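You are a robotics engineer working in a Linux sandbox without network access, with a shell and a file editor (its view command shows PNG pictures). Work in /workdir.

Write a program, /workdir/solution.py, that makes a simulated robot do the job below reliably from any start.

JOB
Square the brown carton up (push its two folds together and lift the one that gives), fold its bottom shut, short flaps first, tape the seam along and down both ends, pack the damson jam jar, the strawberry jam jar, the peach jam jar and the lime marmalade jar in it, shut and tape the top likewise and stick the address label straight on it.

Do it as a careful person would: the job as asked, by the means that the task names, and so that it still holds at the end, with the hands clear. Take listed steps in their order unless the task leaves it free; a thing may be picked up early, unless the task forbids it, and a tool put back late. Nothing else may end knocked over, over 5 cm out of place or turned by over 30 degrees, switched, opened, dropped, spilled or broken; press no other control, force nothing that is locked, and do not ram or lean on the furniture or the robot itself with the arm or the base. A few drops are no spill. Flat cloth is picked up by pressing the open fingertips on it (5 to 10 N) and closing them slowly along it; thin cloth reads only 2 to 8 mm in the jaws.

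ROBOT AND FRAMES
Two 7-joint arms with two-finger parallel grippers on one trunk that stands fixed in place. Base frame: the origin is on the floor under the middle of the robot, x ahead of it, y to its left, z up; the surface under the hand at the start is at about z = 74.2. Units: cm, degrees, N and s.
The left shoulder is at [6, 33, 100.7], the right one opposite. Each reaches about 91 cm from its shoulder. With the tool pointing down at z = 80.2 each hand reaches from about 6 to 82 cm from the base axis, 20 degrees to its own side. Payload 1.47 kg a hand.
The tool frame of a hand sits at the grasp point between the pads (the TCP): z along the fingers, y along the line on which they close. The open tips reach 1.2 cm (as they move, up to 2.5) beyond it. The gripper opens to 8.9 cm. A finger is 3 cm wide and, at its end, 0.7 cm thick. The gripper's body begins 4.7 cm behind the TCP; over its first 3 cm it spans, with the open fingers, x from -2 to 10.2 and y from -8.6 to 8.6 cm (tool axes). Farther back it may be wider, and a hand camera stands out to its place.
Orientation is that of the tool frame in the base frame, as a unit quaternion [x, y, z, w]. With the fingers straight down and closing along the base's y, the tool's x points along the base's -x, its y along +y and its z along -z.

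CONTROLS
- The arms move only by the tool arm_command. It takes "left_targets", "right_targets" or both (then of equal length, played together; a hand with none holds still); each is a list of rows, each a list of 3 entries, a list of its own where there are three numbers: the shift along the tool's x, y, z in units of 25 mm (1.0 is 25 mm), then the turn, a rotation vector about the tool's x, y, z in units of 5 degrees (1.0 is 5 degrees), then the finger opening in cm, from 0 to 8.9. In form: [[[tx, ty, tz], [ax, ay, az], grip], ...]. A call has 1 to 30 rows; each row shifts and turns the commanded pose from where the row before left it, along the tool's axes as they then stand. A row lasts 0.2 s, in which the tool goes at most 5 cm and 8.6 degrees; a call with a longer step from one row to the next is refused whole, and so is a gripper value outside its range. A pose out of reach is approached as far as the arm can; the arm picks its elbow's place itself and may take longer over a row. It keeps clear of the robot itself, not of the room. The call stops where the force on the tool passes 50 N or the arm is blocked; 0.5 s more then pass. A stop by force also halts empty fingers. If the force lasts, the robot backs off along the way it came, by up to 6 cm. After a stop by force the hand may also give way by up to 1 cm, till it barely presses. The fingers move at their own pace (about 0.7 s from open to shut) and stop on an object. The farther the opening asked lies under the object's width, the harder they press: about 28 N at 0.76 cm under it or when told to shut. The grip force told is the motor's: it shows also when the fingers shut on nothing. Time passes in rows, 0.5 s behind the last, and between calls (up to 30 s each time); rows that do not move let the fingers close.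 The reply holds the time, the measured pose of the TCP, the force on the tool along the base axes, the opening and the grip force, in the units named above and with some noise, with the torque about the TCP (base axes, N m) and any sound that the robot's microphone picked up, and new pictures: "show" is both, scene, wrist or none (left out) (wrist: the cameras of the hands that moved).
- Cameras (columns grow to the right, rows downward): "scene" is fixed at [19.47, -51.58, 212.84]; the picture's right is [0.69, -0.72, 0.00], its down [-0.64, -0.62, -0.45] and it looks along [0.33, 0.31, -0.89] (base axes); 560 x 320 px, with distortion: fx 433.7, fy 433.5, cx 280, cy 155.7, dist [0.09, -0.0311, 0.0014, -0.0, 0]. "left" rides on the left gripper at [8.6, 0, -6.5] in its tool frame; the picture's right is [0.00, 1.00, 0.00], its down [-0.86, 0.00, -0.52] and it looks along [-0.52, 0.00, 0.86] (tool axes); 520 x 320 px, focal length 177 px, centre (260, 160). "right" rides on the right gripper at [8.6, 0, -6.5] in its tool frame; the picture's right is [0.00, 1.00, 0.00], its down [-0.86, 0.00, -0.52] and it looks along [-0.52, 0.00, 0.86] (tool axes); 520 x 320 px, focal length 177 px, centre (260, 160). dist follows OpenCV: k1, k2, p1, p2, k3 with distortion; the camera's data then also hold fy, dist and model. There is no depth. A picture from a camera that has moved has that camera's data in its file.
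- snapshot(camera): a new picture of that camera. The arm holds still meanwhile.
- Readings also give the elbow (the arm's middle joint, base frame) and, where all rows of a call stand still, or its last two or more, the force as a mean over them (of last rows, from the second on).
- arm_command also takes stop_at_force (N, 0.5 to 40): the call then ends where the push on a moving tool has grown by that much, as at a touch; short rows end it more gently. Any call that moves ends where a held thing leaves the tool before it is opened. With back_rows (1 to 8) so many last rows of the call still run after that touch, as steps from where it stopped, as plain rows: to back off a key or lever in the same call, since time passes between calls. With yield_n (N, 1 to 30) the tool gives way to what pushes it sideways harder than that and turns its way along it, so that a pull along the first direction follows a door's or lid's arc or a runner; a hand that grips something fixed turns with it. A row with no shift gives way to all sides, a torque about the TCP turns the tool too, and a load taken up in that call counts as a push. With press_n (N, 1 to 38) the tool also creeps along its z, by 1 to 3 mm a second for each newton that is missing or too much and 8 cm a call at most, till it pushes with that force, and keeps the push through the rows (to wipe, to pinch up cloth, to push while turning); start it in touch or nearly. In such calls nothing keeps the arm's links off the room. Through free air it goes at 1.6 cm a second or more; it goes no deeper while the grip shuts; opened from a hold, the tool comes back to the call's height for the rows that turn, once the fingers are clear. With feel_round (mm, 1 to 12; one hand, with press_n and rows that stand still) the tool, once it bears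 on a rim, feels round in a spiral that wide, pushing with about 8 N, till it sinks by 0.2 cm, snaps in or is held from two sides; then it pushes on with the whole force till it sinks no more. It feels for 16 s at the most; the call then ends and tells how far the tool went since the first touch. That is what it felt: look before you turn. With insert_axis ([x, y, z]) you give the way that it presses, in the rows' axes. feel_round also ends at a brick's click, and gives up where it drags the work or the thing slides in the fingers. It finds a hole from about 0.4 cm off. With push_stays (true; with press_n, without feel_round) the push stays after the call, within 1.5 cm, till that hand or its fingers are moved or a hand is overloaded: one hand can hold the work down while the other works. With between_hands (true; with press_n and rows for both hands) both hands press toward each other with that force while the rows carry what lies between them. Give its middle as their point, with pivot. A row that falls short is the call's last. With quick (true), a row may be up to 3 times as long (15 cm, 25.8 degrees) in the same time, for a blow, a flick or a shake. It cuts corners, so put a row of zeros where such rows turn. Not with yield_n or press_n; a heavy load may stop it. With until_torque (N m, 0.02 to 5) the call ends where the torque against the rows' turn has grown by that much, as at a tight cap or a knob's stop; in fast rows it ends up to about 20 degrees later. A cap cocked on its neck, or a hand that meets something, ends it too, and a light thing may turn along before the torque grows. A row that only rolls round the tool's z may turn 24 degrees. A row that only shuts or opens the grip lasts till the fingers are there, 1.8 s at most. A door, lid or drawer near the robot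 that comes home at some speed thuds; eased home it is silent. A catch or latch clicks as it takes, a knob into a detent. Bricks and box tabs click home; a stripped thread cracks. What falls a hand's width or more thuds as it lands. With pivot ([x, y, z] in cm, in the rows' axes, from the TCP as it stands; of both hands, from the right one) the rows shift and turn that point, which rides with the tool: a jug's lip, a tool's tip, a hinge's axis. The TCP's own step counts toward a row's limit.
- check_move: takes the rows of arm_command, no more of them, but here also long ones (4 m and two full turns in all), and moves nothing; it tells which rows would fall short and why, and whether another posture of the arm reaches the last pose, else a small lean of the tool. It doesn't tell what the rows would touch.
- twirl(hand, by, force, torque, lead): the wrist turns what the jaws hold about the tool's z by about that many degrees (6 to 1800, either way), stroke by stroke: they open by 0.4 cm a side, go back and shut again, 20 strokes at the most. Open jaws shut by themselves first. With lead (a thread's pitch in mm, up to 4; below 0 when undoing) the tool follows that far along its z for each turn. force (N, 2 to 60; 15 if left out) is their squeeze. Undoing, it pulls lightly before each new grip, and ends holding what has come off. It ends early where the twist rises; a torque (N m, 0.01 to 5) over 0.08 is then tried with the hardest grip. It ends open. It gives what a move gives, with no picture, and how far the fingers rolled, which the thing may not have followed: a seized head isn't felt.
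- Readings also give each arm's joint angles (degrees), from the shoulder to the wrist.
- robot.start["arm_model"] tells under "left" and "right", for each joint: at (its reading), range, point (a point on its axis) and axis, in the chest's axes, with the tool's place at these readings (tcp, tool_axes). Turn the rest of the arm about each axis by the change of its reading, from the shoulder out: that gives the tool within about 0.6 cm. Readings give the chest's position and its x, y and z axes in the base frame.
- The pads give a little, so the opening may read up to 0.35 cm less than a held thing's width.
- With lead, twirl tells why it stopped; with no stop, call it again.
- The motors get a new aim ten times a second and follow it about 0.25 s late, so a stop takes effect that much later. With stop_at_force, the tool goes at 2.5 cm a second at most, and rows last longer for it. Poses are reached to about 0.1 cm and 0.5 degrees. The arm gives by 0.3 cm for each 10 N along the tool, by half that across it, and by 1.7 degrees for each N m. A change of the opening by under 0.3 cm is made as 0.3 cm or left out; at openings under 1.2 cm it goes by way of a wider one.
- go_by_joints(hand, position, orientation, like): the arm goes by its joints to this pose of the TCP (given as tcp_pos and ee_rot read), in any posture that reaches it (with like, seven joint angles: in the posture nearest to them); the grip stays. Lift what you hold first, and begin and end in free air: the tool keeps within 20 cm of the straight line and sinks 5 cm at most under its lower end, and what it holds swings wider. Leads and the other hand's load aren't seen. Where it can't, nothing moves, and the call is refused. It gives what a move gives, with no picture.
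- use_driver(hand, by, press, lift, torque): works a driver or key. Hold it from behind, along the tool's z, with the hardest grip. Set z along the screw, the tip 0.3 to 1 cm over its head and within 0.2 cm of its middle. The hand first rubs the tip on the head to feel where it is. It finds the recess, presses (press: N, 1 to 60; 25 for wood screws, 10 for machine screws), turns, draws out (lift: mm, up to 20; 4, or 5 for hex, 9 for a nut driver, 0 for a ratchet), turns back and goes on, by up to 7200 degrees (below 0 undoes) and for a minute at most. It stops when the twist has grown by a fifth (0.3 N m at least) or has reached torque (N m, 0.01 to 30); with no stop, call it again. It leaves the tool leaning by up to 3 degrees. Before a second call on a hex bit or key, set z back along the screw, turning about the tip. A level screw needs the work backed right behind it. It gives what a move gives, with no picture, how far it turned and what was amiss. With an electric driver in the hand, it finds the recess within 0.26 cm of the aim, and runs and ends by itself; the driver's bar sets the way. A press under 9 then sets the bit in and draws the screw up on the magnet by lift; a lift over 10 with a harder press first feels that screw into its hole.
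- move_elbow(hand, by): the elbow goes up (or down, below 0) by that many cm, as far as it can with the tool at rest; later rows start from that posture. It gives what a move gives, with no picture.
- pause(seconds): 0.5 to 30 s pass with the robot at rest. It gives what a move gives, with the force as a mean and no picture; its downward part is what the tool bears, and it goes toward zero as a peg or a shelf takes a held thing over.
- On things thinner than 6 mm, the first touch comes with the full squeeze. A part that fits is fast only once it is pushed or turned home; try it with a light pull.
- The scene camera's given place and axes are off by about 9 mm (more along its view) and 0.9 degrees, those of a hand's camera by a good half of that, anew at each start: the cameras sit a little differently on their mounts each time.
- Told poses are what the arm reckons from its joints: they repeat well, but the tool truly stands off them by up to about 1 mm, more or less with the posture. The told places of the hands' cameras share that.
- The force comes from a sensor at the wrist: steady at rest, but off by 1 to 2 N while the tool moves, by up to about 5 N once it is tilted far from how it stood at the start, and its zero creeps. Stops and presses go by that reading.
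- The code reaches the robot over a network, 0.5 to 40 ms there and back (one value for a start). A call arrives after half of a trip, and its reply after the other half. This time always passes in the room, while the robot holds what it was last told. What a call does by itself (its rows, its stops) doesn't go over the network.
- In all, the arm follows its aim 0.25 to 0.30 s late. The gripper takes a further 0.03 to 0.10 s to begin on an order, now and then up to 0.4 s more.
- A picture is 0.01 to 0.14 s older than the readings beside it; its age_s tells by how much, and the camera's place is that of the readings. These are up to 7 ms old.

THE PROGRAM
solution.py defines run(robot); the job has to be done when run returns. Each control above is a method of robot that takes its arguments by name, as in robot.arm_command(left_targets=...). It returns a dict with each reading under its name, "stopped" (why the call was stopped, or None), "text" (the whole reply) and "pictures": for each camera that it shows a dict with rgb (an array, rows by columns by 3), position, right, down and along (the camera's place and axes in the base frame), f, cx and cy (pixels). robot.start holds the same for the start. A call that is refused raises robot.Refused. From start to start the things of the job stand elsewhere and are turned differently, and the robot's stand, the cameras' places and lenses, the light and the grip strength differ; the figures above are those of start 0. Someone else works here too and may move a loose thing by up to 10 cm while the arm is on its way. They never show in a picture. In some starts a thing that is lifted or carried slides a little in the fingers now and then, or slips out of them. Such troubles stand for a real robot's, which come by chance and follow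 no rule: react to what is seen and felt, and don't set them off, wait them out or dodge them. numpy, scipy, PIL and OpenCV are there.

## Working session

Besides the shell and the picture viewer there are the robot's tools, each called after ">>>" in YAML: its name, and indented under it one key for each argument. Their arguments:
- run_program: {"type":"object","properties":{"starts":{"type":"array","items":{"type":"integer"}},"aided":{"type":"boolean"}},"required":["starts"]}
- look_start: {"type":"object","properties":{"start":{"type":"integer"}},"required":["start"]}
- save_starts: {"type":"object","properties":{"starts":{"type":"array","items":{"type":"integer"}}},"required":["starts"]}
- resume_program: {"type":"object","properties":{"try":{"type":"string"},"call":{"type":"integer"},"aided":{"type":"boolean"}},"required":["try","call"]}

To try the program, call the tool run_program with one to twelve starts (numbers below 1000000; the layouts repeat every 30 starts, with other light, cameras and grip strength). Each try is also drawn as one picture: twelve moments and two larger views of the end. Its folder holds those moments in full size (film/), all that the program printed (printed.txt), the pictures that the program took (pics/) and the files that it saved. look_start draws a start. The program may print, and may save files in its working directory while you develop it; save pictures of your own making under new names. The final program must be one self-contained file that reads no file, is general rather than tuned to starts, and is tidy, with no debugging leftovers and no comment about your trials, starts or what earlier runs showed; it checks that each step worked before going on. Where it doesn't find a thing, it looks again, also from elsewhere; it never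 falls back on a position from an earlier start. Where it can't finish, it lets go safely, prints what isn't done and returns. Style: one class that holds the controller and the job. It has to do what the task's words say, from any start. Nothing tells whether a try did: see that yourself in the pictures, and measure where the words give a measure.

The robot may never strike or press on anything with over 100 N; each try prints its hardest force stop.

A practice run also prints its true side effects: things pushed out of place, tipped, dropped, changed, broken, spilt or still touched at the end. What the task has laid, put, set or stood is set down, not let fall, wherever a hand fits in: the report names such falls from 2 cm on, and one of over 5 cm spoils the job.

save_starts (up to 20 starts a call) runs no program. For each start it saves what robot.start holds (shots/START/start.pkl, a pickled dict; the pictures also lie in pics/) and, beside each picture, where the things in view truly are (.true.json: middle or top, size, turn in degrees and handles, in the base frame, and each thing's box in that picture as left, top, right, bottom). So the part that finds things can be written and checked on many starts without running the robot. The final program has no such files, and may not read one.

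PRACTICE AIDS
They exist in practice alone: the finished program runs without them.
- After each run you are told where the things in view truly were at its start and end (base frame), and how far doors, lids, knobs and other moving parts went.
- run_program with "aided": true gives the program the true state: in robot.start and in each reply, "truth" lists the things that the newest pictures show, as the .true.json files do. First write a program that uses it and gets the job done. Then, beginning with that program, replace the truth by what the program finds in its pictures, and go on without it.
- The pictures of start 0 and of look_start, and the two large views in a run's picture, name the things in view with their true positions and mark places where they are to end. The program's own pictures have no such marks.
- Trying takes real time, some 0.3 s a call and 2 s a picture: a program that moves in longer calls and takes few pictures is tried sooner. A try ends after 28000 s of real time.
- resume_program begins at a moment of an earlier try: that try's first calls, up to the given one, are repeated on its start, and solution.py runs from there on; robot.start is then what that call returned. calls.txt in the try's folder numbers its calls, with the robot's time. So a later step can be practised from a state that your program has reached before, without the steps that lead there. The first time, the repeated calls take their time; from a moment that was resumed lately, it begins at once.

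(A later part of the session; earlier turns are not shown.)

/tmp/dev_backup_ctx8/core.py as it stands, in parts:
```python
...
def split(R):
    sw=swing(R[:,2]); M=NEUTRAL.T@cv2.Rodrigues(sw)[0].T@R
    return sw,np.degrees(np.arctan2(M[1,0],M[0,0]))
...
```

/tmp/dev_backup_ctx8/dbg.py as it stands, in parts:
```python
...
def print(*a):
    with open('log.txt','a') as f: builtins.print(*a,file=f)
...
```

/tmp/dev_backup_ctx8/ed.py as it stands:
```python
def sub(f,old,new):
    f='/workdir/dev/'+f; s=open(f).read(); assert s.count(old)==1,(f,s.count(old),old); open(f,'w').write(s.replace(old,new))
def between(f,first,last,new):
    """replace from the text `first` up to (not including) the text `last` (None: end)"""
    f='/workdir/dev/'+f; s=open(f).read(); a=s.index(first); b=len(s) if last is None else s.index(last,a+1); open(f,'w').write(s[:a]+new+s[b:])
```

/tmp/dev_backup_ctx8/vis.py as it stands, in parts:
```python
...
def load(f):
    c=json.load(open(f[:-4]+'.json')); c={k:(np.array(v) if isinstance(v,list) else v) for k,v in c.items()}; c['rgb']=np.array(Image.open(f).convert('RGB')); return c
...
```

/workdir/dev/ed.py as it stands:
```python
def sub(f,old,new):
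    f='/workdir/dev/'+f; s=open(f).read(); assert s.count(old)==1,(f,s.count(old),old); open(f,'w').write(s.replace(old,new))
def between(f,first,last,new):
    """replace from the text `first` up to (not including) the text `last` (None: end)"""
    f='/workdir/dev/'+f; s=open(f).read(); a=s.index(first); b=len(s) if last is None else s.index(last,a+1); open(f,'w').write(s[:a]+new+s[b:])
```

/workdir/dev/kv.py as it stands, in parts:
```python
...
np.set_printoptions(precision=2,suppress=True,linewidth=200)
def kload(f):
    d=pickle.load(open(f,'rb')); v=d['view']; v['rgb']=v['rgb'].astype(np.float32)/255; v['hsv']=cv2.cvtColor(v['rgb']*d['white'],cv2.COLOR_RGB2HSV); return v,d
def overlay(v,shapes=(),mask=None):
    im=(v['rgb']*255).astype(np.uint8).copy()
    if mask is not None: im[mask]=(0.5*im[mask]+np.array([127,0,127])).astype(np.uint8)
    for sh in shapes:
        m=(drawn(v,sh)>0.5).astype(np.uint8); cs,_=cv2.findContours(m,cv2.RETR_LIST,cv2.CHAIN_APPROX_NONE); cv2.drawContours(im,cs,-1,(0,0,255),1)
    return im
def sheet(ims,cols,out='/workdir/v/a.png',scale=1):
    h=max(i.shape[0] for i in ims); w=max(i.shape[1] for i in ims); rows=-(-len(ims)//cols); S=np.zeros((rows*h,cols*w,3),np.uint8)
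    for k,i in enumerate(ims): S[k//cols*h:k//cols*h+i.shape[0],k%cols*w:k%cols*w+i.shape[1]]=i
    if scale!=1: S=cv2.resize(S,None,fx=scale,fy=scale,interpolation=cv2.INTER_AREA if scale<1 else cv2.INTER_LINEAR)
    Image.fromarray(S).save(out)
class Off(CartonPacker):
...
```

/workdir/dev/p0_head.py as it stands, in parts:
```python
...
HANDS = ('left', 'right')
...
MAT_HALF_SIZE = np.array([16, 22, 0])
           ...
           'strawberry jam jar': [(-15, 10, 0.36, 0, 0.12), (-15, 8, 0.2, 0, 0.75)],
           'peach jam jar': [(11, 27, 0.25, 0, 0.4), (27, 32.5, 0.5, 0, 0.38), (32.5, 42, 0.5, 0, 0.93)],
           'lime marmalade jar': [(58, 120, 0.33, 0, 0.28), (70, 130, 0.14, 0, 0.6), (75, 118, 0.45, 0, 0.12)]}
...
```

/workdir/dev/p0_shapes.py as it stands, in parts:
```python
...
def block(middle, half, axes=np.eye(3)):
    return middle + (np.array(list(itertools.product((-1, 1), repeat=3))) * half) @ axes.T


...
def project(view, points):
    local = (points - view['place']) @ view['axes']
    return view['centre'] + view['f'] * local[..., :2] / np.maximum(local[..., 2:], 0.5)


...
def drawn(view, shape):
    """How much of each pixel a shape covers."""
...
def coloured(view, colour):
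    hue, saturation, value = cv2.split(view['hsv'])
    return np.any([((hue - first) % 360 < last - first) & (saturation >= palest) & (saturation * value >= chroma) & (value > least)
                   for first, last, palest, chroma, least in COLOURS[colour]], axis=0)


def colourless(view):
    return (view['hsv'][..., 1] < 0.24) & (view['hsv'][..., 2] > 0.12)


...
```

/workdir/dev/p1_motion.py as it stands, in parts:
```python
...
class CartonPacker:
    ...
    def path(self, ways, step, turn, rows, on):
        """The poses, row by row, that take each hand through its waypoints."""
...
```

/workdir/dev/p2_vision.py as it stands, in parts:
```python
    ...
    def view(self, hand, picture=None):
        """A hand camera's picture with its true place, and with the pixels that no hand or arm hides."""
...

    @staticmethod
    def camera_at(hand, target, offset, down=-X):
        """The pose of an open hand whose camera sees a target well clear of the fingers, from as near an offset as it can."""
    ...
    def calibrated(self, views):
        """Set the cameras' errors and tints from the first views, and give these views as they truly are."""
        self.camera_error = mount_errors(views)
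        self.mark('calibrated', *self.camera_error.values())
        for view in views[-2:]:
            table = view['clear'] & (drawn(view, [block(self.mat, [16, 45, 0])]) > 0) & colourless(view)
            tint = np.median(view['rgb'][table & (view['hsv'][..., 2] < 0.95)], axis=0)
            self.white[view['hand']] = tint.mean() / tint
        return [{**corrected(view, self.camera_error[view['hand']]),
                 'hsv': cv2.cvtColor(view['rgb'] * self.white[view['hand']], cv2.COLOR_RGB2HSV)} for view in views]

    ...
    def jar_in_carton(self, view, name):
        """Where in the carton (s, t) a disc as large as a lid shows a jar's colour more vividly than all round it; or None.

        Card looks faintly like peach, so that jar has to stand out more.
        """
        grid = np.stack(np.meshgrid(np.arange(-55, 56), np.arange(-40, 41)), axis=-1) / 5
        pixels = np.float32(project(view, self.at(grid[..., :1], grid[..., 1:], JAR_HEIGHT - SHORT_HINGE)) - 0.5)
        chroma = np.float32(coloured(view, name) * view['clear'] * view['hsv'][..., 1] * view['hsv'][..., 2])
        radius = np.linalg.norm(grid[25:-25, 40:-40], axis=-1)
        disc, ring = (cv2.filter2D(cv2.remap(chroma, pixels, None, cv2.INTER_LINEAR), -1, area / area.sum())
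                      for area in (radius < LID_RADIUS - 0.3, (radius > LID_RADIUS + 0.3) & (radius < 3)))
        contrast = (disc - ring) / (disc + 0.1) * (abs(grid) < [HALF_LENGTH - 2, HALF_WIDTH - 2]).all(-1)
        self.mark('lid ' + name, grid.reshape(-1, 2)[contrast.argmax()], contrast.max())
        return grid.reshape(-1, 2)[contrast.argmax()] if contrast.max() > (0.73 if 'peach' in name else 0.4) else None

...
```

```bash
cd /workdir; cat dev/truth.py; ls runs/075_start156 | head -50; cut -c1-220 runs/075_start156/log.txt | grep -E "fit|TROUBLE|mat|calib" | head -30
```

```text
import builtins, pickle
REFUSED_FREE=0
np.set_printoptions(precision=2,suppress=True,linewidth=200)
def log(*a):
    with open('log.txt','a') as f: builtins.print(*a,file=f)
def r1(v): return '['+','.join('%.1f'%x for x in v)+']'
class Dev(CartonPacker):
    ncall=0; verbose=True; shots=0
    def call(s,name,**kw):
        with open('states.pkl','ab') as f: pickle.dump((s.ncall,{k:v for k,v in s.__dict__.items() if k not in('robot','reading','overview','peek','heard')}),f)
        s.ncall+=1; before={h:(s.reading[h+'_joint angles'],s.aim[h]) for h in HANDS}; r=s.logged(name,kw)
        with open('calls.pkl','ab') as f: pickle.dump(dict(n=s.ncall,name=name,kw=kw,before=before,after={k:v for k,v in r.items() if k not in('pictures','truth')}),f)
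        if (r['stopped'] and 'as was asked' not in r['stopped']) or 'out of reach' in r['text']:
            log('  !!',s.ncall,(r['stopped'] or '')[:110],[l[:210] for l in r['text'].split('\n') if 'out of reach' in l],[[int(x) for x in s.reading[h+'_joint angles']] for h in HANDS])
            if s.strict and ('passed its limit' in (r['stopped'] or '') or 'blocked' in (r['stopped'] or '')): s.need(False,'hard stop')
        snd=[l for l in r['text'].split('\n') if 'ound' in l or 'heard' in l or 'microphone' in l]
        s.heard=s.heard+[l.replace('heard: ','') for l in snd]
        return r
    def logged(s,name,kw):
        try: return super().call(name,**kw)
        except Refusal as e: s.ncall-=REFUSED_FREE; log('  !!',s.ncall,name,e); raise
    def T(s):
        T=s.reading.get('truth',[]); T=T['things'] if isinstance(T,dict) else T
        return {t['name'].replace('brown carton ',''):t for t in T}
    def mark(s,tag,*values):
        if values: return log(s.ncall,tag,*[np.round(v,2) if v is not None and not isinstance(v,str) else v for v in values])
        B=np.array([s.u,s.v,Z]); out=[s.ncall,tag]
        if tag.startswith('roll'):
            p,R=s.pose('right'); a,A,_=s.aim['right']; o=s.at(0,0,LID)
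            return log(*out,'at',r1((B@(p+R@s.roller-o))[::2]),'aim',r1((B@(a+A@s.roller-o))[::2]),'F'+r1(B@s.force('right')),'LF'+r1(B@s.force('left')),*s.noises())
        for h in HANDS:
            out+=[h[0].upper()+r1(B@(s.tips(h)-s.middle)),'F'+r1(B@s.force(h)),'w%.1f'%s.opening(h),str([int(x) for x in s.reading[h+'_joint angles']]).replace(' ','')]
        if s.held==('right','tape gun') and s.roller is not None and s.opening('right')>1.5 and s.aim['right'][2]==0:
            p,R=s.pose('right'); out+=['roller'+r1(B@(p+R@s.roller-s.at(0,0,LID)))]
        if tag in('flat','lifted'): out+=['span %.2f'%np.linalg.norm(s.tips('left')-s.tips('right'))]
        log(*out,*s.noises())
        if s.verbose and tag in s.peek: s.state()
    heard=[]
    def noises(s): h,s.heard=s.heard,[]; return h
    peek=(); strict=True
    def state(s,cam='scene'):
        s.call('snapshot',camera=cam); T=s.T(); B=np.array([s.u,s.v,Z])
        nm=lambda n:''.join(w[:2] if w in('back','bottom') else w[0] for w in n.split() if w!='flap')
        log('     ',' '.join(f"{nm(n)}={t['now']}" for n,t in T.items() if 'now' in t),'|',*[nm(n)+r1(B@(np.array(t['centre'])-s.middle)) for n,t in T.items() if n.endswith(('wall','carton')) or ' jar' in n and np.linalg.norm(np.array(t['centre'])-s.middle)<12],T.get('inside',{}).get('yaw'))
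    def view(s,hand,picture=None):
        v=super().view(hand,picture)
        pickle.dump(dict(view={**v,'rgb':(v['rgb']*255).astype(np.uint8),'hsv':None},white=s.white[hand],truth=s.T(),hand=hand,pose=s.pose(hand),box=(s.middle,s.u,s.stance,s.leans),gun=s.gun,mat=s.mat),open('k%03d_%s.pkl'%(s.ncall,hand),'wb')); return v
    def fit_carton(s,view,stance,any_flaps):
        r=super().fit_carton(view,stance,any_flaps)
        if any_flaps: s.call('snapshot',camera='scene'); log('      flaps',' '.join(f"{n}={t['now']}" for n,t in s.T().items() if 'now' in t and 'flap' in n))
        T=s.T()
        if r[0]>GOOD_FIT and 'left wall' in T and 'right wall' in T and s.stance!='flat':
            l,q=np.array(T['left wall']['centre']),np.array(T['right wall']['centre']); log('      true',r1((l+q)/2),'%.1f'%((bearing(q-l)+180)%180-180),'wall',T['left wall'].get('now'))
        return r

def resumed(robot):
    import base64; b=Dev(robot); b.__dict__.update(pickle.loads(base64.b64decode(STATE))); return b
def guarded(b,job):
    try: job()
    except Trouble as e: log('GAVE UP',repr(e))
    b.state()
calls.pkl
calls.txt
film
film.png
k000_left.pkl
k000_right.pkl
k005_right.pkl
k008_left.pkl
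k009_right.pkl
k014_left.pkl
k015_right.pkl
k020_left.pkl
k021_right.pkl
k027_right.pkl
k029_right.pkl
k031_right.pkl
k033_right.pkl
k039_right.pkl
k041_right.pkl
k043_right.pkl
k045_right.pkl
k051_right.pkl
k053_right.pkl
k055_right.pkl
k057_right.pkl
k063_right.pkl
k065_right.pkl
k067_right.pkl
k069_right.pkl
k075_right.pkl
k077_right.pkl
k079_right.pkl
k081_right.pkl
log.txt
pics
printed.txt
solution.py
states.pkl
21 calibrated [ 0.98  0.23 -0.09  0.21 -0.17  0.36] [0.05 0.5  0.05 0.01 0.18 0.39]
21 mat [60.25 -9.39 74.2 ]
21 gun fit None 0
21 label fit None 0
21 fit damson jam jar None 0
21 fit strawberry jam jar [59.1  31.13] 0.91
21 fit peach jam jar None 0
21 fit lime marmalade jar [59.14 13.22] 0.93
21 label fit [71.15 17.94  0.62] 0.95
21 fit damson jam jar [49.42 29.8 ] 0.93
21 fit strawberry jam jar [59.13 31.22] 0.88
21 fit peach jam jar [49.2  10.77] 0.84
21 fit lime marmalade jar [59.1  13.48] 0.93
27 carton fit flat [ 59.42 -11.63 -93.97   0.     0.     0.     0.  ] 0.78
27 carton fit flat [ 59.31 -11.86 -94.95   0.     0.     0.     0.  ] 0.78
27 carton fit flat [ 59.39 -11.73 -94.15   0.     0.     0.     0.  ] 0.78
29 carton fit flat [ 59.35 -11.89 -94.82   0.     0.     0.     0.  ] 0.78
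29 carton fit flat [ 59.29 -12.   -95.21   0.     0.     0.     0.  ] 0.79
29 carton fit flat [ 59.32 -12.   -94.8    0.     0.     0.     0.  ] 0.78
31 carton fit flat [ 59.76 -10.76 -91.93   0.     0.     0.     0.  ] 0.79
31 carton fit flat [ 59.75 -10.88 -91.77   0.     0.     0.     0.  ] 0.79
31 carton fit flat [ 59.72 -10.86 -92.16   0.     0.     0.     0.  ] 0.79
33 carton fit flat [ 59.66  -7.69 -89.67   0.     0.     0.     0.  ] 0.77
33 carton fit flat [ 59.65  -7.65 -89.68   0.     0.     0.     0.  ] 0.77
33 carton fit flat [ 59.65  -7.69 -89.58   0.     0.     0.     0.  ] 0.77
33 TROUBLE the carton is not to be seen as it should stand L[-45.4,-22.3,36.0] F[-0.2,0.1,0.1] w8.9 [-8,-29,2,119,1,90,-6] R[7.3,-7.6,30.3] F[0.2,0.1,0.7] w8.9 [9,-14,6,124,12,48,12]
39 carton fit flat [ 59.59 -11.38 -92.64   0.     0.     0.     0.  ] 0.78
39 carton fit flat [ 59.44 -11.9  -93.65   0.     0.     0.     0.  ] 0.78
39 carton fit flat [ 59.43 -11.91 -93.83   0.     0.     0.     0.  ] 0.78
41 carton fit flat [ 59.52 -11.54 -93.32   0.     0.     0.     0.  ] 0.78
```

```bash
cd /workdir; cat > /tmp/a.py <<'E'
exec(open('dev/kv.py').read())
ims=[]
for f in ('k027_right','k021_right','k005_right'):
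    v,d=kload(f'runs/075_start156/{f}.pkl'); print(d['white'])
    ims+=[overlay(v),overlay(v,mask=coloured(v,'card'))]
sheet(ims,2)
v,d=kload('runs/075_start156/k027_right.pkl')
for y in (-23,-18,-12,-9,-4,0,5,10,-28):
    print(y,[np.round(v['hsv'][tuple(np.int32(project(v,np.array([x,y,75.])))[::-1])],2) for x in (52,60,68)])
E
python3 /tmp/a.py
```

```text
[1.08 0.87 1.09]
[1. 1. 1.]
[1. 1. 1.]
-23 [array([13.4 ,  0.5 ,  0.95], dtype=float32), array([13.05,  0.49,  1.01], dtype=float32), array([10.33,  0.46,  1.04], dtype=float32)]
-18 [array([15.32,  0.53,  0.77], dtype=float32), array([14.56,  0.52,  0.87], dtype=float32), array([13.5 ,  0.5 ,  0.96], dtype=float32)]
-12 [array([16.57,  0.55,  0.71], dtype=float32), array([16.47,  0.55,  0.73], dtype=float32), array([14.29,  0.52,  0.81], dtype=float32)]
-9 [array([15.49,  0.53,  0.74], dtype=float32), array([16.65,  0.56,  0.7 ], dtype=float32), array([15.8 ,  0.54,  0.74], dtype=float32)]
-4 [array([16.69,  0.56,  0.71], dtype=float32), array([16.65,  0.57,  0.68], dtype=float32), array([15.87,  0.55,  0.71], dtype=float32)]
0 [array([16.89,  0.56,  0.72], dtype=float32), array([16.77,  0.55,  0.73], dtype=float32), array([16.22,  0.54,  0.73], dtype=float32)]
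5 [array([134.54,   0.25,   0.23], dtype=float32), array([144.72,   0.33,   0.23], dtype=float32), array([136.34,   0.25,   0.21], dtype=float32)]
10 [array([13.99,  0.46,  0.25], dtype=float32), array([349.76,   0.29,   0.33], dtype=float32), array([342.73,   0.28,   0.39], dtype=float32)]
-28 [array([10.78,  0.46,  1.06], dtype=float32), array([10.33,  0.46,  1.06], dtype=float32), array([7.77, 0.43, 1.06], dtype=float32)]
```

View /workdir/v/a.png

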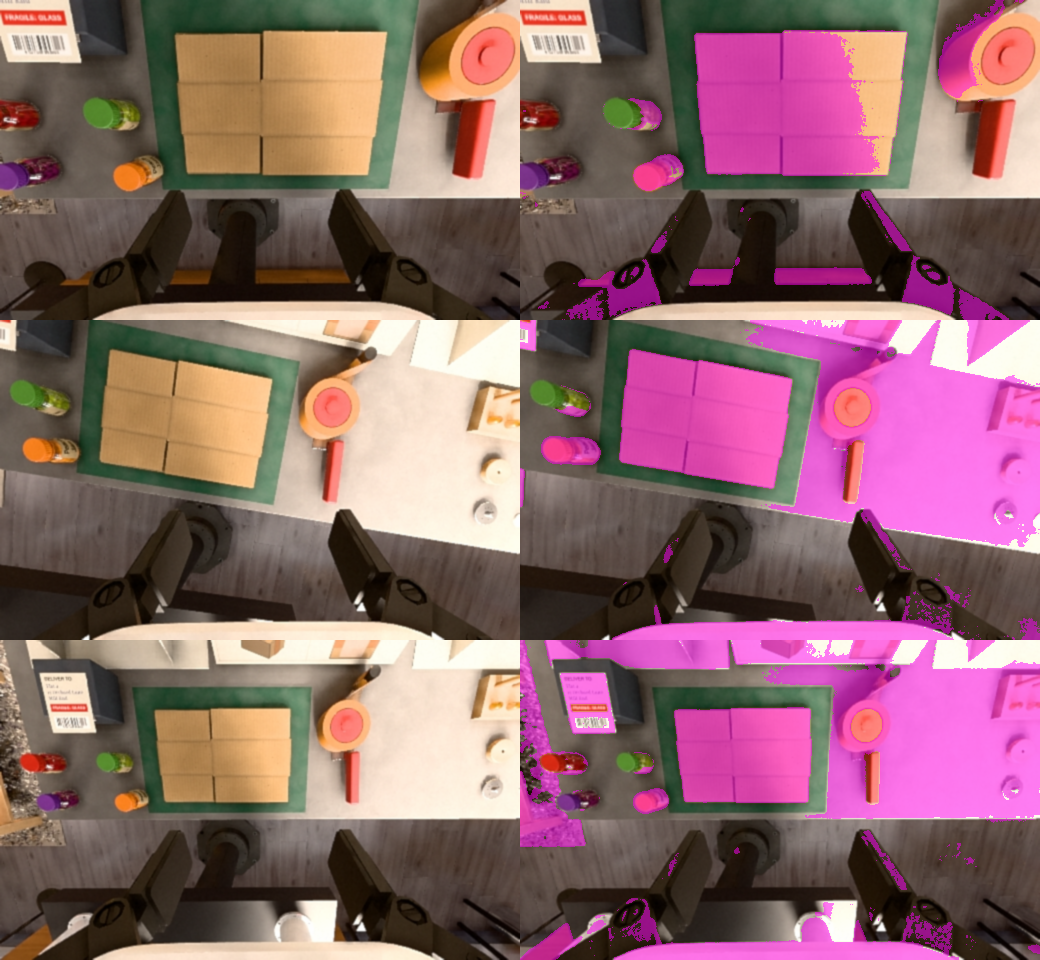

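```bash
cd /workdir; cat > dev/whitebench.py <<'E'
exec(open('dev/kv.py').read())
import os,re
seen=set(); rows=[]
for R in sorted(glob.glob('runs/0[5-9]*_start*'))[::-1]:
    st=int(R.split('start')[1])
    fs=sorted(glob.glob(R+'/k0[0-3]*.pkl'))
    if st in seen or len(fs)<10 or not os.path.exists(R+'/k000_left.pkl'): continue
    seen.add(st)
    V=[kload(f) for f in fs]
    pre=[(v,d) for v,d in V if (d['white']==1).all()]; post=[(v,d) for v,d in V if not (d['white']==1).all()]
    if not post: continue
    mat=post[0][1]['mat']; old=post[0][1]['white']
    out=[st,np.round(old,2)]
    for hand in HANDS:
        px=[]; card=[]
        for v,d in pre:
            if v['hand']!=hand: continue
            table=v['clear']&(drawn(v,[block(mat+5*Y,[16,50,0])])>0)&(drawn(v,[block(mat,MAT_HALF_SIZE+2)])==0)&colourless(v)&(v['hsv'][...,2]<0.95)
            px.append(v['rgb'][table])
            c=v['clear']&(drawn(v,[block(mat,[7,10,0])])>0.9)&(v['hsv'][...,2]<0.95); card.append(v['rgb'][c])
        px=np.vstack(px); card=np.vstack(card)
        ratio=np.median(px/px.mean(1,keepdims=True),axis=0); w=ratio.mean()/ratio
        h=lambda w: np.median(cv2.cvtColor((card*w).astype(np.float32)[None],cv2.COLOR_RGB2HSV)[0],axis=0)[:2] if len(card) else None
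        out+=[hand,len(px),np.round(w,2),np.round(h(w),2)]
        if hand=='right': out+=['old',np.round(h(old),2)]
    print(*out)
E
python3 dev/whitebench.py
```

```text
178 [0.98 1.01 1.01] left 69032 [0.94 1.03 1.04] [37.81  0.4 ] right 76065 [0.99 1.01 1.  ] [35.58  0.41] old [35.12  0.4 ]
169 [0.94 0.95 1.13] left 68619 [0.91 1.01 1.09] [35.94  0.38] right 54828 [0.9  1.01 1.11] [36.11  0.39] old [24.71  0.39]
168 [1.03 1.   0.98] left 75481 [1.01 0.99 1.  ] [34.04  0.41] right 69002 [1.02 1.01 0.97] [34.59  0.4 ] old [32.6   0.41]
167 [0.99 1.   1.02] left 79971 [0.96 1.   1.04] [36.15  0.4 ] right 81329 [0.98 1.   1.03] [35.51  0.4 ] old [34.48  0.41]
164 [0.98 1.   1.02] left 92829 [0.96 1.02 1.03] [35.63  0.41] right 79039 [0.97 1.02 1.01] [35.18  0.41] old [31.62  0.41]
162 [0.92 0.99 1.11] left 68337 [0.91 1.   1.11] [36.93  0.42] right 70018 [0.93 0.99 1.09] [36.2   0.43] old [35.44  0.42]
160 [0.91 1.   1.11] left 76132 [0.94 0.99 1.07] [36.21  0.49] right 65569 [0.91 1.   1.11] [36.05  0.45] old [35.84  0.45]
158 [0.95 0.97 1.09] left 75835 [0.92 1.   1.11] [35.65  0.41] right 75578 [0.93 1.   1.08] [36.23  0.42] old [31.67  0.42]
157 [0.91 0.98 1.13] left 72264 [0.91 1.   1.1 ] [35.65  0.39] right 71701 [0.9  1.01 1.11] [36.02  0.4 ] old [32.24  0.39]
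156 [1.08 0.87 1.09] left 85308 [0.89 1.02 1.12] [36.78  0.42] right 66166 [0.91 1.01 1.1 ] [36.38  0.45] old [15.73  0.54]
154 [0.99 0.99 1.02] left 85640 [0.98 1.01 1.01] [34.26  0.41] right 85438 [1. 1. 1.] [34.74  0.41] old [32.55  0.39]
152 [0.93 1.   1.09] left 81831 [0.94 1.   1.08] [36.12  0.43] right 78667 [0.93 1.   1.08] [35.74  0.42] old [35.34  0.41]
46 [0.99 0.96 1.06] left 64402 [0.93 0.97 1.11] [34.91  0.38] right 65072 [0.97 0.99 1.05] [35.62  0.4 ] old [29.94  0.41]
41 [1.01 0.99 1.  ] left 67949 [1.02 1.   0.99] [34.73  0.42] right 69560 [1.01 1.   1.  ] [34.86  0.42] old [32.75  0.41]
135 [0.98 0.98 1.05] left 73622 [0.97 1.01 1.02] [35.26  0.41] right 72199 [0.96 1.01 1.04] [34.95  0.4 ] old [29.55  0.41]
125 [1.01 1.01 0.98] left 84155 [1.02 1.   0.98] [34.38  0.42] right 90504 [1.01 1.01 0.98] [34.81  0.41] old [34.05  0.41]
123 [0.98 1.01 1.01] left 87316 [0.99 1.01 1.  ] [35.79  0.4 ] right 88815 [0.97 1.02 1.01] [35.56  0.4 ] old [34.01  0.41]
121 [0.93 0.98 1.1 ] left 80389 [0.91 1.   1.1 ] [37.12  0.4 ] right 80246 [0.93 1.   1.09] [36.5   0.43] old [34.02  0.42]
120 [0.99 1.01 1.  ] left 91820 [0.99 1.01 1.  ] [35.69  0.4 ] right 89948 [0.98 1.02 1.  ] [35.42  0.41] old [34.15  0.41]
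119 [0.96 1.   1.05] left 81325 [0.98 1.   1.02] [35.49  0.4 ] right 89118 [0.96 1.   1.05] [35.14  0.41] old [34.38  0.41]
57 [0.96 0.99 1.06] left 81832 [0.94 1.   1.07] [36.64  0.47] right 79342 [0.95 0.99 1.06] [36.34  0.49] old [35.46  0.49]
56 [0.94 0.99 1.08] left 80686 [0.92 1.   1.09] [36.06  0.42] right 82814 [0.93 1.   1.08] [36.29  0.41] old [33.47  0.41]
55 [0.97 1.01 1.02] left 89214 [0.94 1.01 1.05] [35.92  0.47] right 76762 [0.97 1.01 1.01] [35.22  0.45] old [34.51  0.45]
54 [1.03 1.   0.97] left 90796 [1.01 1.02 0.97] [34.69  0.41] right 81013 [1.04 1.   0.96] [34.3   0.41] old [33.12  0.4 ]
52 [0.94 0.99 1.08] left 69646 [0.92 0.99 1.11] [36.37  0.4 ] right 72307 [0.94 1.   1.07] [35.41  0.4 ] old [34.42  0.39]
39 [0.99 0.99 1.01] left 75416 [0.99 1.01 1.  ] [35.17  0.4 ] right 74848 [0.99 1.   1.01] [34.71  0.4 ] old [34.2  0.4]
53 [1.02 0.98 0.99] left 96655 [0.95 1.01 1.05] [35.14  0.41] right 88675 [1.02 0.99 0.98] [35.34  0.41] old [34.12  0.4 ]
51 [0.96 0.97 1.07] left 88749 [0.94 0.99 1.07] [35.69  0.4 ] right 74905 [0.94 1.   1.07] [35.33  0.4 ] old [31.07  0.42]
48 [0.95 0.94 1.12] left 75655 [0.92 1.   1.08] [36.42  0.39] right 62226 [0.9  1.02 1.09] [35.29  0.41] old [21.42  0.42]
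47 [1.01 0.98 1.01] left 76104 [0.97 1.01 1.02] [35.66  0.4 ] right 79434 [0.99 1.02 1.  ] [35.61  0.4 ] old [28.61  0.4 ]
44 [0.99 0.99 1.02] left 99365 [0.99 0.99 1.02] [34.91  0.41] right 77567 [0.99 1.   1.02] [35.03  0.41] old [33.18  0.4 ]
40 [0.97 0.99 1.05] left 86757 [0.94 1.01 1.05] [35.69  0.41] right 83868 [0.96 1.   1.05] [35.13  0.41] old [33.46  0.41]
88 [0.91 0.99 1.11] left 65230 [0.9  1.   1.12] [36.6   0.39] right 63459 [0.91 1.   1.11] [36.04  0.4 ] old [34.75  0.39]
72 [1.01 1.   0.99] left 87250 [1.   1.01 0.99] [35.27  0.41] right 81919 [1.01 1.03 0.97] [34.89  0.41] old [30.94  0.4 ]
68 [0.99 0.98 1.03] left 80529 [0.97 0.99 1.04] [34.41  0.4 ] right 85850 [0.98 0.99 1.03] [34.88  0.4 ] old [32.84  0.41]
67 [0.96 0.97 1.08] left 74730 [0.94 0.99 1.07] [35.57  0.41] right 80737 [0.95 0.98 1.07] [35.32  0.42] old [33.45  0.42]
65 [1.   0.97 1.03] left 81032 [0.95 0.99 1.06] [35.08  0.4 ] right 83189 [0.99 0.99 1.01] [35.04  0.39] old [30.44  0.39]
64 [0.92 0.99 1.1 ] left 80854 [0.94 0.99 1.08] [36.38  0.47] right 73454 [0.92 1.   1.1 ] [36.05  0.43] old [35.37  0.43]
63 [0.97 0.92 1.14] left 64571 [0.9  0.99 1.14] [36.39  0.42] right 72778 [0.92 0.99 1.11] [35.93  0.41] old [22.6   0.43]
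62 [0.93 1.   1.08] left 78918 [0.96 1.01 1.03] [37.29  0.52] right 78796 [0.93 1.   1.08] [36.16  0.47] old [35.99  0.47]
80 [0.96 1.   1.05] left 63665 [0.91 1.   1.1 ] [36.03  0.39] right 65315 [0.95 1.   1.05] [35.69  0.39] old [33.99  0.4 ]
79 [0.97 0.99 1.04] left 64557 [0.95 1.   1.06] [35.78  0.4 ] right 62252 [0.96 1.   1.04] [35.63  0.4 ] old [34.19  0.4 ]
75 [0.97 1.   1.03] left 72032 [1.   1.01 0.98] [35.14  0.4 ] right 71626 [0.97 1.01 1.03] [34.78  0.4 ] old [33.51  0.4 ]
73 [0.99 0.99 1.03] left 81229 [1.03 0.99 0.98] [34.36  0.41] right 71502 [1.02 1.   0.99] [34.7  0.4] old [34.73  0.36]
66 [0.92 0.99 1.1 ] left 104374 [0.94 1.01 1.07] [36.42  0.4 ] right 74789 [0.91 1.01 1.09] [36.35  0.42] old [33.59  0.42]
61 [0.92 1.   1.09] left 80357 [0.92 1.   1.1 ] [37.04  0.46] right 81529 [0.93 1.   1.08] [36.21  0.44] old [36.02  0.44]
28 [1.03 0.99 0.97] left 77443 [1.03 1.   0.97] [34.54  0.4 ] right 67223 [1.03 1.   0.98] [34.37  0.4 ] old [33.93  0.41]
0 [0.99 1.01 1.  ] left 94404 [0.99 1.01 1.  ] [35.37  0.41] right 84490 [0.98 1.01 1.  ] [35.24  0.4 ] old [33.94  0.41]
```

```bash
cd /workdir; cat > /tmp/e.py <<'E'
exec(open('dev/ed.py').read())
between('p2_vision.py',"        for view in views[-2:]:\n            table =","        return [{**corrected","""        for hand in HANDS:
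            table = np.vstack([view['rgb'][self.bare_table(view)] for view in views if view['hand'] == hand])
            self.white[hand] = np.median(table.mean(1, keepdims=True) / table, axis=0)
""")
sub('p2_vision.py',"""    @staticmethod
    def fit_mat(view):""","""    def bare_table(self, view):
        \"\"\"The pixels that show the grey table beside the mat, and not too brightly to tell its tint.\"\"\"
        table, mat = (drawn(view, [block(self.mat, half)]) > 0 for half in ([16, 50, 0], MAT_HALF_SIZE + 2))
        return table & ~mat & view['clear'] & colourless(view) & (view['hsv'][..., 2] < 0.95)

    @staticmethod
    def fit_mat(view):""")
E
python3 /tmp/e.py; cat dev/jarbench.py dev/lidbench.py dev/lidhsv.py dev/cardfit.py
```

```text
exec(open('/workdir/dev/kv.py').read())
import os
class Q(Off):
    def mark(s,tag,*v): s.last=v
def cases(pattern):
    for run in sorted(glob.glob('/workdir/runs/'+pattern)):
        if not os.path.exists(run+'/states.pkl'): continue
        S={}
        with open(run+'/states.pkl','rb') as f:
            while True:
                try: n,s=pickle.load(f); S[n]=s
                except Exception: break
        lines=open(run+'/log.txt').read().split('\n'); ns={int(l.split()[0]) for l in lines if ' fit ' in l and 'jar' in l}
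        for k in sorted(glob.glob(run+'/k*.pkl')):
            n=int(os.path.basename(k)[1:4])
            if n>20 and n in ns and n in S: yield k,S[n]
def setup(k,s):
    v,d=kload(k); o=Q(); o.__dict__.update(s); o.reading={}; return o,v,d
if __name__=='__main__':
    res=[]; W=len(sys.argv)>2
    for k,s in cases(sys.argv[1]):
        o,v,d=setup(k,s)
        for name in JARS:
            if name in o.packed: continue
            p=o.fit_jar(v,name); t=d['truth'].get(name); t=np.array(t['centre']) if t else None
            px=project(v,t) if t is not None else None
            inside=t is not None and 170<px[0]<350 and 60<px[1]<215
            res.append((k[14:],name,p,t,inside,o.last[1]))
    pickle.dump(res,open('/tmp/jarres.pkl','wb'))
    err=np.array([np.linalg.norm((p-t)[:2]) for _,_,p,t,_,_ in res if p is not None and t is not None])
    print(len(res),'fits',len(err),'err pct',np.percentile(err,[50,90,97,100]))
    for k,name,p,t,inside,a in res:
        if p is None and inside: print('miss ',k,name[:5],t,'%.2f'%a)
        if p is not None and (t is None or np.linalg.norm((p-t)[:2])>0.9): print('WRONG',k,name[:5],p,t,'%.2f'%a)
exec(open('/workdir/dev/cardbench.py').read().split("if __name__")[0])
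class Rec(Off):
    def mark(s,tag,*a): s.last=a
rows={n:[] for n in JARS}
for f,a,stance,v in cases(sys.argv[1]):
    if stance!='upright' or a<0.88: continue
    view,d=kload(f)
    if d['box'][3][1,0]>20 or d['box'][3][1,1]>-10: continue
    o=Rec(d); o.possible_stances=set(); o.set_carton(v,heading(v[2]),stance)
    for n in JARS:
        T=d['truth'].get(n); inside=None
        if T is not None:
            st=np.array([o.u,o.v])@(T['centre']-o.middle); inside=st if (abs(st)<[10,7]).all() and T['centre'][2]<79 else False
        o.jar_in_carton(view,n); p,c=o.last
        rows[n].append((c,inside,p,f[14:-10]))
for n,R in rows.items():
    pos=sorted([(round(float(c),2),round(float(np.linalg.norm(p-i)),1),f) for c,i,p,f in R if i is not None and i is not False]); neg=sorted([(round(float(c),2),f) for c,i,p,f in R if i is False])[::-1]; unk=sorted([(round(float(c),2),f) for c,i,p,f in R if i is None])
    print(n,len(pos),len(neg),len(unk),'\n  weakest',pos[:3],'worst err',sorted(pos,key=lambda x:-x[1])[:2],'\n  strongest false',neg[:3],'\n  unknown in the middle',[u for u in unk if 0.2<u[0]<0.55][:6])
exec(open('/workdir/dev/cardbench.py').read().split("if __name__")[0])
import glob
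rows={n:[] for n in JARS}
for f in sorted(glob.glob('runs/0[67]*/k*_right.pkl')):
    d=pickle.load(open(f,'rb'))
    if np.ndim(d['box'][3])<2 or d['box'][2]!='upright' or d['box'][3][1,0]>20 or d['box'][3][1,1]>-10 or d['pose'][0][2]<105: continue
    view,d=kload(f)
    for n in JARS:
        T=d['truth'].get(n)
        if T and np.linalg.norm((np.array(T['centre'])-d['box'][0])[:2])<8 and T['centre'][2]<79 and np.linalg.norm((view['place']-d['box'][0])[:2])<8:
            p=project(view,np.array(T['centre'])+3.1*Z); c,r=int(p[0]),int(p[1])
            rows[n].append(np.median(view['hsv'][r-3:r+4,c-3:c+4].reshape(-1,3),axis=0))
for n,R in rows.items():
    R=np.array(R); R[:,0]=(R[:,0]+30)%360-30; print(n,len(R)); print(np.percentile(R,[0,2,50,98,100],axis=0).T)
exec(open('/workdir/dev/cardbench.py').read().split("if __name__")[0])
from multiprocessing import Pool
cv2.setNumThreads(1)
class Quiet(Off):
    def mark(s,*a): pass
def one(c):
    f,a,stance,v=c; view,d=kload(f); o=Quiet(d); o.leans=np.array(o.leans,float)
    g,_,w=o.fit_carton([view],stance,False); T=d['truth']; e=None
    if 'left wall' in T and 'right wall' in T and stance!='flat' and w is not None:
        t=(np.array(T['left wall']['centre'])+T['right wall']['centre'])[:2]/2; e=np.linalg.norm(w[:2]-t),np.linalg.norm(v[:2]-t)
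    return g,w,e
if __name__=='__main__':
    C=cases(sys.argv[1]); R=Pool().map(one,C)
    for st in ('flat','lying','on flaps','upright'):
        I=[i for i,c in enumerate(C) if c[2]==st]; E=np.array([R[i][2] for i in I if R[i][2] and R[i][0]>.88 and C[i][1]>.88]+[(0,0)])
        print(st,len(I),'old',np.percentile([C[i][1] for i in I],[2,5,10,50]),'new',np.percentile([R[i][0] for i in I],[2,5,10,50]),'err new',np.percentile(E[:,0],[50,90,100]),'old',np.percentile(E[:,1],[50,90,100]))
    for c,r in zip(C,R):
        if r[0]<0.93 or (r[2] and r[2][0]>0.6): print(c[0][14:-10],c[2],c[1],'%.2f'%r[0],r[2] and np.round(r[2],1),end=' | ')
```

```bash
cd /workdir; cat > dev/whites.py <<'E'
exec(open('dev/kv.py').read().replace("NEW_WHITE=True","NEW_WHITE=False"))
import os
W={}
for R in sorted(glob.glob('/workdir/runs/0*_start*')):
    fs=sorted(glob.glob(R+'/k0[0-3]*.pkl'))
    if len(fs)<10 or not os.path.exists(R+'/k000_left.pkl'): continue
    try:
        V=[kload(f) for f in fs]
        pre=[v for v,d in V if (d['white']==1).all()]; post=[d for v,d in V if not (d['white']==1).all()]
        if not post: continue
        o=Off(); o.mat=post[0]['mat']
        for hand in HANDS:
            t=np.vstack([v['rgb'][o.bare_table(v)] for v in pre if v['hand']==hand]); W[int(R.split('start')[1]),hand]=np.median(t.mean(1,keepdims=True)/t,axis=0)
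    except Exception as e: print(R,e)
pickle.dump(W,open('/workdir/dev/whites.pkl','wb')); print(len(W))
E
python3 - <<'E'
exec(open('/workdir/dev/ed.py').read())
sub('kv.py',"def kload(f):\n    d=pickle.load(open(f,'rb')); ","import os,re\nNEW_WHITE=True\nWHITES=pickle.load(open('/workdir/dev/whites.pkl','rb')) if os.path.exists('/workdir/dev/whites.pkl') else {}\ndef kload(f):\n    d=pickle.load(open(f,'rb'))\n    if NEW_WHITE and not (d['white']==1).all(): d['white']=WHITES.get((int(re.search(r'start(\\d+)',f).group(1)),d['hand']),d['white'])\n    ")
E
python3 dev/whites.py; (python3 dev/lidhsv.py > /tmp/o1 2>&1 &  python3 dev/lidbench.py '0[67]*' > /tmp/o2 2>&1 & python3 dev/jarbench.py '0[67]*' > /tmp/o3 2>&1; wait); cat /tmp/o1 /tmp/o2; head -30 /tmp/o3; nproc
```

```text
/workdir/runs/048_start42 'hand'
/workdir/runs/048_start50 'hand'
/workdir/runs/048_start59 'hand'
102
damson jam jar 279
[[275.62 276.51 279.69 285.36 286.53]
 [  0.55   0.56   0.63   0.83   0.85]
 [  0.24   0.28   0.54   0.67   0.72]]
strawberry jam jar 213
[[2.05 2.33 5.83 8.7  8.95]
 [0.76 0.77 0.86 0.95 0.96]
 [0.43 0.5  0.72 0.9  0.99]]
peach jam jar 142
[[25.77 26.7  29.19 30.89 31.03]
 [ 0.77  0.79  0.9   0.97  0.99]
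 [ 0.32  0.47  0.67  0.96  0.97]]
lime marmalade jar 71
[[ 88.43  89.37  97.99 106.68 107.1 ]
 [  0.5    0.52   0.71   0.87   0.87]
 [  0.2    0.23   0.35   0.52   0.54]]
damson jam jar 225 19 0 
  weakest [(0.67, 0.0, '071_start57/k386'), (0.67, 0.1, '075_start158/k418'), (0.68, 0.1, '071_start57/k481')] worst err [(0.73, 0.3, '068_start46/k368'), (0.74, 0.3, '068_start53/k335')] 
  strongest false [(0.0, '071_start57/k312'), (0.0, '068_start53/k291'), (0.0, '068_start52/k298')] 
  unknown in the middle []
strawberry jam jar 171 73 0 
  weakest [(0.8, 0.0, '071_start57/k386'), (0.8, 0.1, '075_start158/k418'), (0.81, 0.1, '073_start121/k356')] worst err [(0.87, 0.5, '068_start46/k333'), (0.86, 0.4, '075_start164/k432')] 
  strongest false [(0.09, '074_start135/k318'), (0.09, '071_start46/k320'), (0.08, '067_start46/k459')] 
  unknown in the middle []
peach jam jar 113 131 0 
  weakest [(0.0, 8.0, '075_start158/k418'), (0.06, 9.5, '075_start158/k369'), (0.8, 0.1, '071_start54/k396')] worst err [(0.06, 9.5, '075_start158/k369'), (0.0, 8.0, '075_start158/k418')] 
  strongest false [(0.45, '071_start46/k334'), (0.44, '067_start46/k477'), (0.44, '067_start44/k344')] 
  unknown in the middle []
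lime marmalade jar 61 183 0 
  weakest [(0.63, 0.1, '075_start158/k418'), (0.66, 0.1, '071_start41/k380'), (0.66, 0.1, '073_start121/k356')] worst err [(0.68, 0.4, '075_start164/k432'), (0.69, 0.3, '068_start48/k401')] 
  strongest false [(0.0, '075_start169/k389'), (0.0, '075_start169/k356'), (0.0, '075_start169/k342')] 
  unknown in the middle []
1007 fits 621 err pct [ 0.14  0.32  0.91 46.44]
miss  065_start73/k276_right.pkl lime  [69.1  6.  77.1] 0.00
miss  065_start79/k278_right.pkl straw [65.4 10.8 77.1] 0.00
miss  066_start63/k306_left.pkl lime  [47.4 21.1 77.1] 0.58
WRONG 066_start63/k320_right.pkl lime  [ 71.56 -18.56  77.1 ] [47.4 21.1 77.1] 0.96
miss  066_start64/k357_left.pkl peach [64.9 14.4 77.1] 0.47
miss  066_start64/k371_left.pkl peach [64.9 14.4 77.1] 0.47
miss  066_start64/k385_left.pkl peach [64.9 14.4 77.1] 0.37
miss  067_start39/k321_right.pkl lime  [62.4  0.1 77.1] 0.00
WRONG 067_start40/k021_right.pkl peach [63.63 13.29 77.1 ] [63.7 14.3 77.1] 0.92
WRONG 067_start41/k021_right.pkl damso [58.84 -1.67 77.1 ] [58.6 -0.4 77.1] 0.95
miss  067_start44/k303_right.pkl lime  [54.8 11.4 77.1] 0.00
miss  067_start44/k332_right.pkl lime  [54.8 11.4 77.1] 0.00
WRONG 067_start46/k431_right.pkl damso [52.87 15.25 77.1 ] [52.9 14.3 77.1] 0.92
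miss  067_start47/k290_right.pkl straw [48.9  4.5 77.1] 0.00
WRONG 068_start41/k021_right.pkl damso [58.83 -1.61 77.1 ] [58.6 -0.4 77.1] 0.95
miss  068_start47/k302_right.pkl straw [48.9  4.5 77.1] 0.00
miss  068_start48/k294_right.pkl peach [53.  -6.3 77.1] 0.07
miss  068_start48/k308_right.pkl peach [53.  -6.3 77.1] 0.00
WRONG 068_start51/k022_right.pkl lime  [61.26  8.57 77.1 ] [60.8  7.7 77.1] 0.92
miss  068_start51/k291_left.pkl straw [53.1 12.2 77.1] 0.00
WRONG 068_start51/k334_left.pkl lime  [62.86 10.56 77.1 ] [60.8  7.7 77.1] 0.74
miss  071_start39/k325_right.pkl lime  [62.4  0.1 77.1] 0.00
WRONG 071_start41/k021_right.pkl damso [58.85 -1.67 77.1 ] [58.6 -0.4 77.1] 0.95
miss  071_start41/k347_right.pkl lime  [58.6  8.1 77.1] 0.00
WRONG 071_start54/k021_right.pkl lime  [63.38 12.44 77.1 ] [64.  13.5 77.1] 0.98
miss  071_start55/k455_right.pkl lime  [ 53.8 -12.4  78. ] 0.00
miss  071_start55/k481_right.pkl lime  [ 53.8 -12.4  78. ] 0.00
miss  071_start55/k507_right.pkl lime  [ 53.8 -12.4  78. ] 0.00
miss  071_start55/k533_right.pkl lime  [ 53.8 -12.4  78. ] 0.00
2
```

```bash
cd /workdir; sed -i "s/(11, 27, 0.25, 0, 0.4), (27, 32.5, 0.5, 0, 0.38), (32.5, 42, 0.5, 0, 0.93)/(11, 27, 0.25, 0, 0.4), (27, 32.5, 0.5, 0, 0.38), (22, 32.5, 0.74, 0, 0.2), (32.5, 42, 0.5, 0, 0.93)/" dev/p0_head.py
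(python3 dev/lidbench.py '0[67]*' 2>&1 | grep -A3 peach > /tmp/o2 & python3 dev/jarbench.py '07[3-5]*' > /tmp/o3 2>&1; wait); cat /tmp/o2; cut -c1-100 /tmp/o3 | head -40
```

```text
peach jam jar 113 131 0 
  weakest [(0.7, 0.2, '071_start39/k337'), (0.71, 0.2, '067_start39/k347'), (0.71, 0.2, '071_start39/k351')] worst err [(0.81, 0.9, '068_start48/k367'), (0.81, 0.7, '068_start48/k379')] 
  strongest false [(0.46, '067_start46/k477'), (0.42, '075_start162/k327'), (0.42, '075_start160/k362')] 
  unknown in the middle []
381 fits 231 err pct [0.15 0.34 1.17 2.08]
miss  073_start119/k318_right.pkl straw [42.   2.2 77.1] 0.00
miss  073_start119/k318_right.pkl lime  [50.9 -1.8 77.1] 0.00
WRONG 073_start125/k021_right.pkl straw [40.89 -3.07 77.1 ] [41.1 -1.  77.1] 0.94
miss  073_start135/k309_right.pkl lime  [60.   0.5 77.1] 0.00
miss  073_start135/k323_right.pkl peach [51.8 -3.2 77.1] 0.00
WRONG 074_start125/k021_right.pkl straw [40.88 -3.03 77.1 ] [41.1 -1.  77.1] 0.95
miss  074_start125/k305_right.pkl straw [41.1 -1.  77.1] 0.00
miss  074_start135/k306_right.pkl lime  [60.   0.5 77.1] 0.00
miss  074_start135/k320_right.pkl peach [51.8 -3.2 77.1] 0.00
WRONG 074_start41/k021_right.pkl damso [58.85 -1.67 77.1 ] [58.6 -0.4 77.1] 0.95
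WRONG 075_start152/k022_right.pkl straw [57.55  3.52 77.1 ] [57.6  2.  77.1] 0.90
WRONG 075_start152/k022_right.pkl lime  [65.09  3.45 77.1 ] [64.8  1.8 77.1] 0.92
WRONG 075_start156/k021_right.pkl peach [49.25 11.82 77.1 ] [49.3 10.7 77.2] 0.81
miss  075_start157/k300_right.pkl peach [67.  11.  77.1] 0.00
miss  075_start158/k379_right.pkl peach [ 55.8 -20.2  78. ] 0.00
miss  075_start158/k383_left.pkl peach [ 55.8 -20.2  78. ] 0.00
WRONG 075_start162/k021_right.pkl straw [55.93  5.09 77.1 ] [55.7  6.3 77.1] 0.94
miss  075_start164/k363_right.pkl lime  [54.8 11.4 77.1] 0.00
WRONG 075_start168/k022_right.pkl straw [60.52 -7.33 77.1 ] [60.8 -6.2 77.1] 0.92
WRONG 075_start168/k022_right.pkl peach [53.07 -7.36 77.1 ] [53.  -6.3 77.1] 0.87
miss  075_start168/k308_right.pkl straw [60.8 -6.2 77.1] 0.00
miss  075_start168/k308_right.pkl peach [53.  -6.3 77.1] 0.00
miss  075_start168/k322_right.pkl peach [53.  -6.3 77.1] 0.00
WRONG 075_start178/k022_right.pkl lime  [68.   -7.19 77.1 ] [67.8 -8.7 77.1] 0.87
```

```bash
cd /workdir; cat > /tmp/e.py <<'E'
exec(open('dev/ed.py').read())
sub('p2_vision.py',"""than all round it; or None.

        Card looks faintly like peach, so that jar has to stand out more.
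        \"\"\"""","""than all round it; or None.\"\"\"""")
sub('p2_vision.py',"(0.73 if 'peach' in name else 0.4)","0.55")
E
python3 /tmp/e.py; time python3 dev/cardfit.py '075*' 2>&1 | cut -c1-1500; grep -nE "TROUBLE|!!|splayed|pinched|true|carton fit up" runs/075_start178/log.txt | cut -c1-260 | tail -22
```

```text
flat 56 old [0.77 0.78 0.78 0.96] new [0.96 0.96 0.96 0.97] err new [0. 0. 0.] old [0. 0. 0.]
lying 22 old [0.94 0.94 0.95 0.97] new [0.94 0.94 0.95 0.97] err new [0.19 0.3  0.39] old [0.19 0.33 0.38]
on flaps 69 old [0.95 0.95 0.96 0.97] new [0.95 0.95 0.96 0.97] err new [0.13 0.2  0.35] old [0.11 0.21 0.34]
upright 128 old [0.77 0.78 0.8  0.96] new [0.77 0.78 0.79 0.96] err new [0.1  0.22 0.44] old [0.1  0.22 0.45]
075_start154/k563 upright 0.92 0.92 [0.2 0.2] | 075_start160/k604 upright 0.92 0.93 [0.1 0. ] | 075_start162/k311 upright 0.93 0.93 [0.1 0.2] | 075_start162/k325 upright 0.86 0.87 [0.2 0.3] | 075_start162/k327 upright 0.93 0.93 [0.4 0.4] | 075_start162/k356 upright 0.93 0.93 [0.2 0.3] | 075_start162/k385 upright 0.93 0.92 [0.2 0.3] | 075_start164/k096 on flaps 0.93 0.93 [0.1 0.1] | 075_start164/k608 upright 0.93 0.93 [0.2 0.2] | 075_start178/k320 upright 0.8 0.78 [1.3 1.4] | 075_start178/k322 upright 0.79 0.79 [1.4 1.4] | 075_start178/k324 upright 0.78 0.78 [0.7 0.7] | 075_start178/k326 upright 0.77 0.77 [0.4 0.4] | 075_start178/k332 upright 0.8 0.80 [1.5 1.4] | 075_start178/k334 upright 0.78 0.79 [1.3 1.2] | 075_start178/k336 upright 0.77 0.78 [0.4 0.5] | 075_start178/k338 upright 0.77 0.77 [0.3 0.3] | 075_start178/k344 upright 0.8 0.80 [1.6 1.5] | 075_start178/k346 upright 0.79 0.79 [1.3 1.3] | 075_start178/k348 upright 0.78 0.78 [0.7 0.4] | 075_start178/k350 upright 0.77 0.77 [0.2 0.4] | 075_start178/k356 upright 0.8 0.79 [1.5 1.5] | 075_start178/k358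 upright 0.79 0.78 [1.2 1.4] | 075_start178/k360 upright 0.77 0.78 [0.7 0.2] | 075_start178/k362 upright 0.77 0.77 [0.3 0.2] | 
197:346 carton fit upright [ 61.79 -31.93 -47.86   0.46   0.17  -0.25  -0.19] 0.77
198:346 carton fit upright [ 62.16 -31.7  -51.69   0.07   0.22  -0.59  -0.33] 0.79
199:348 carton fit upright [ 61.4  -32.28 -66.57  -1.9    0.06  -0.22  -0.2 ] 0.78
200:348 carton fit upright [ 61.31 -32.23 -44.33  -0.32  -0.    -0.07  -0.11] 0.77
201:348 carton fit upright [ 61.55 -32.17 -50.21   2.31   0.06  -0.16  -0.15] 0.77
202:350 carton fit upright [ 61.47 -32.38 -52.14   0.98   0.05  -0.32  -0.12] 0.77
203:350 carton fit upright [ 61.6  -32.32 -53.23  -0.66   0.05  -0.15  -0.19] 0.77
204:350 carton fit upright [ 61.3  -32.45 -51.55   0.35   0.05  -0.25  -0.37] 0.76
205:350 TROUBLE the carton is not to be seen as it should stand L[-68.2,20.1,31.6] F[-0.2,0.7,-0.1] w8.9 [-7,-29,1,119,0,90,-6] R[2.0,-10.4,39.3] F[-0.2,-0.7,-1.2] w8.9 [-4,-2,-7,87,14,80,-10]
206:356 carton fit upright [ 62.36 -31.64 -54.92  -0.39   0.19  -0.47  -0.59] 0.8
207:356 carton fit upright [ 62.22 -31.68 -55.21   0.68   0.12  -0.33  -0.38] 0.79
208:356 carton fit upright [ 62.21 -31.69 -50.72  -0.1    0.17  -0.33  -0.47] 0.79
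209:358 carton fit upright [ 61.82 -31.92 -48.02   0.4    0.16  -0.23  -0.54] 0.77
210:358 carton fit upright [ 61.88 -31.87 -48.04   1.09   0.21  -0.51  -0.27] 0.78
211:358 carton fit upright [ 62.13 -31.61 -51.04   2.06   0.22  -0.24  -0.31] 0.79
212:360 carton fit upright [ 61.27 -32.32 -65.84  -0.28   0.04  -0.22  -0.33] 0.77
213:360 carton fit upright [ 61.38 -32.35 -63.65  -0.96   0.07  -0.23  -0.39] 0.77
214:360 carton fit upright [ 61.55 -32.18 -59.26   0.02   0.14  -0.24  -0.19] 0.77
215:362 carton fit upright [ 61.36 -32.38 -51.39  -0.32   0.02  -0.28  -0.19] 0.76
216:362 carton fit upright [ 61.23 -32.64 -40.89   2.57   0.04  -0.33  -0.33] 0.77
217:362 carton fit upright [ 61.41 -32.37 -58.7    0.26   0.12  -0.17  -0.19] 0.76
218:362 TROUBLE the carton is not to be seen as it should stand L[-68.2,20.1,31.6] F[-0.2,0.7,-0.4] w8.9 [-7,-29,1,119,0,90,-6] R[2.1,-10.4,39.3] F[0.0,-0.8,-1.2] w8.9 [-4,-2,-7,87,14,80,-11]
real	1m41.432s
user	3m18.059s
sys	0m2.105s
```

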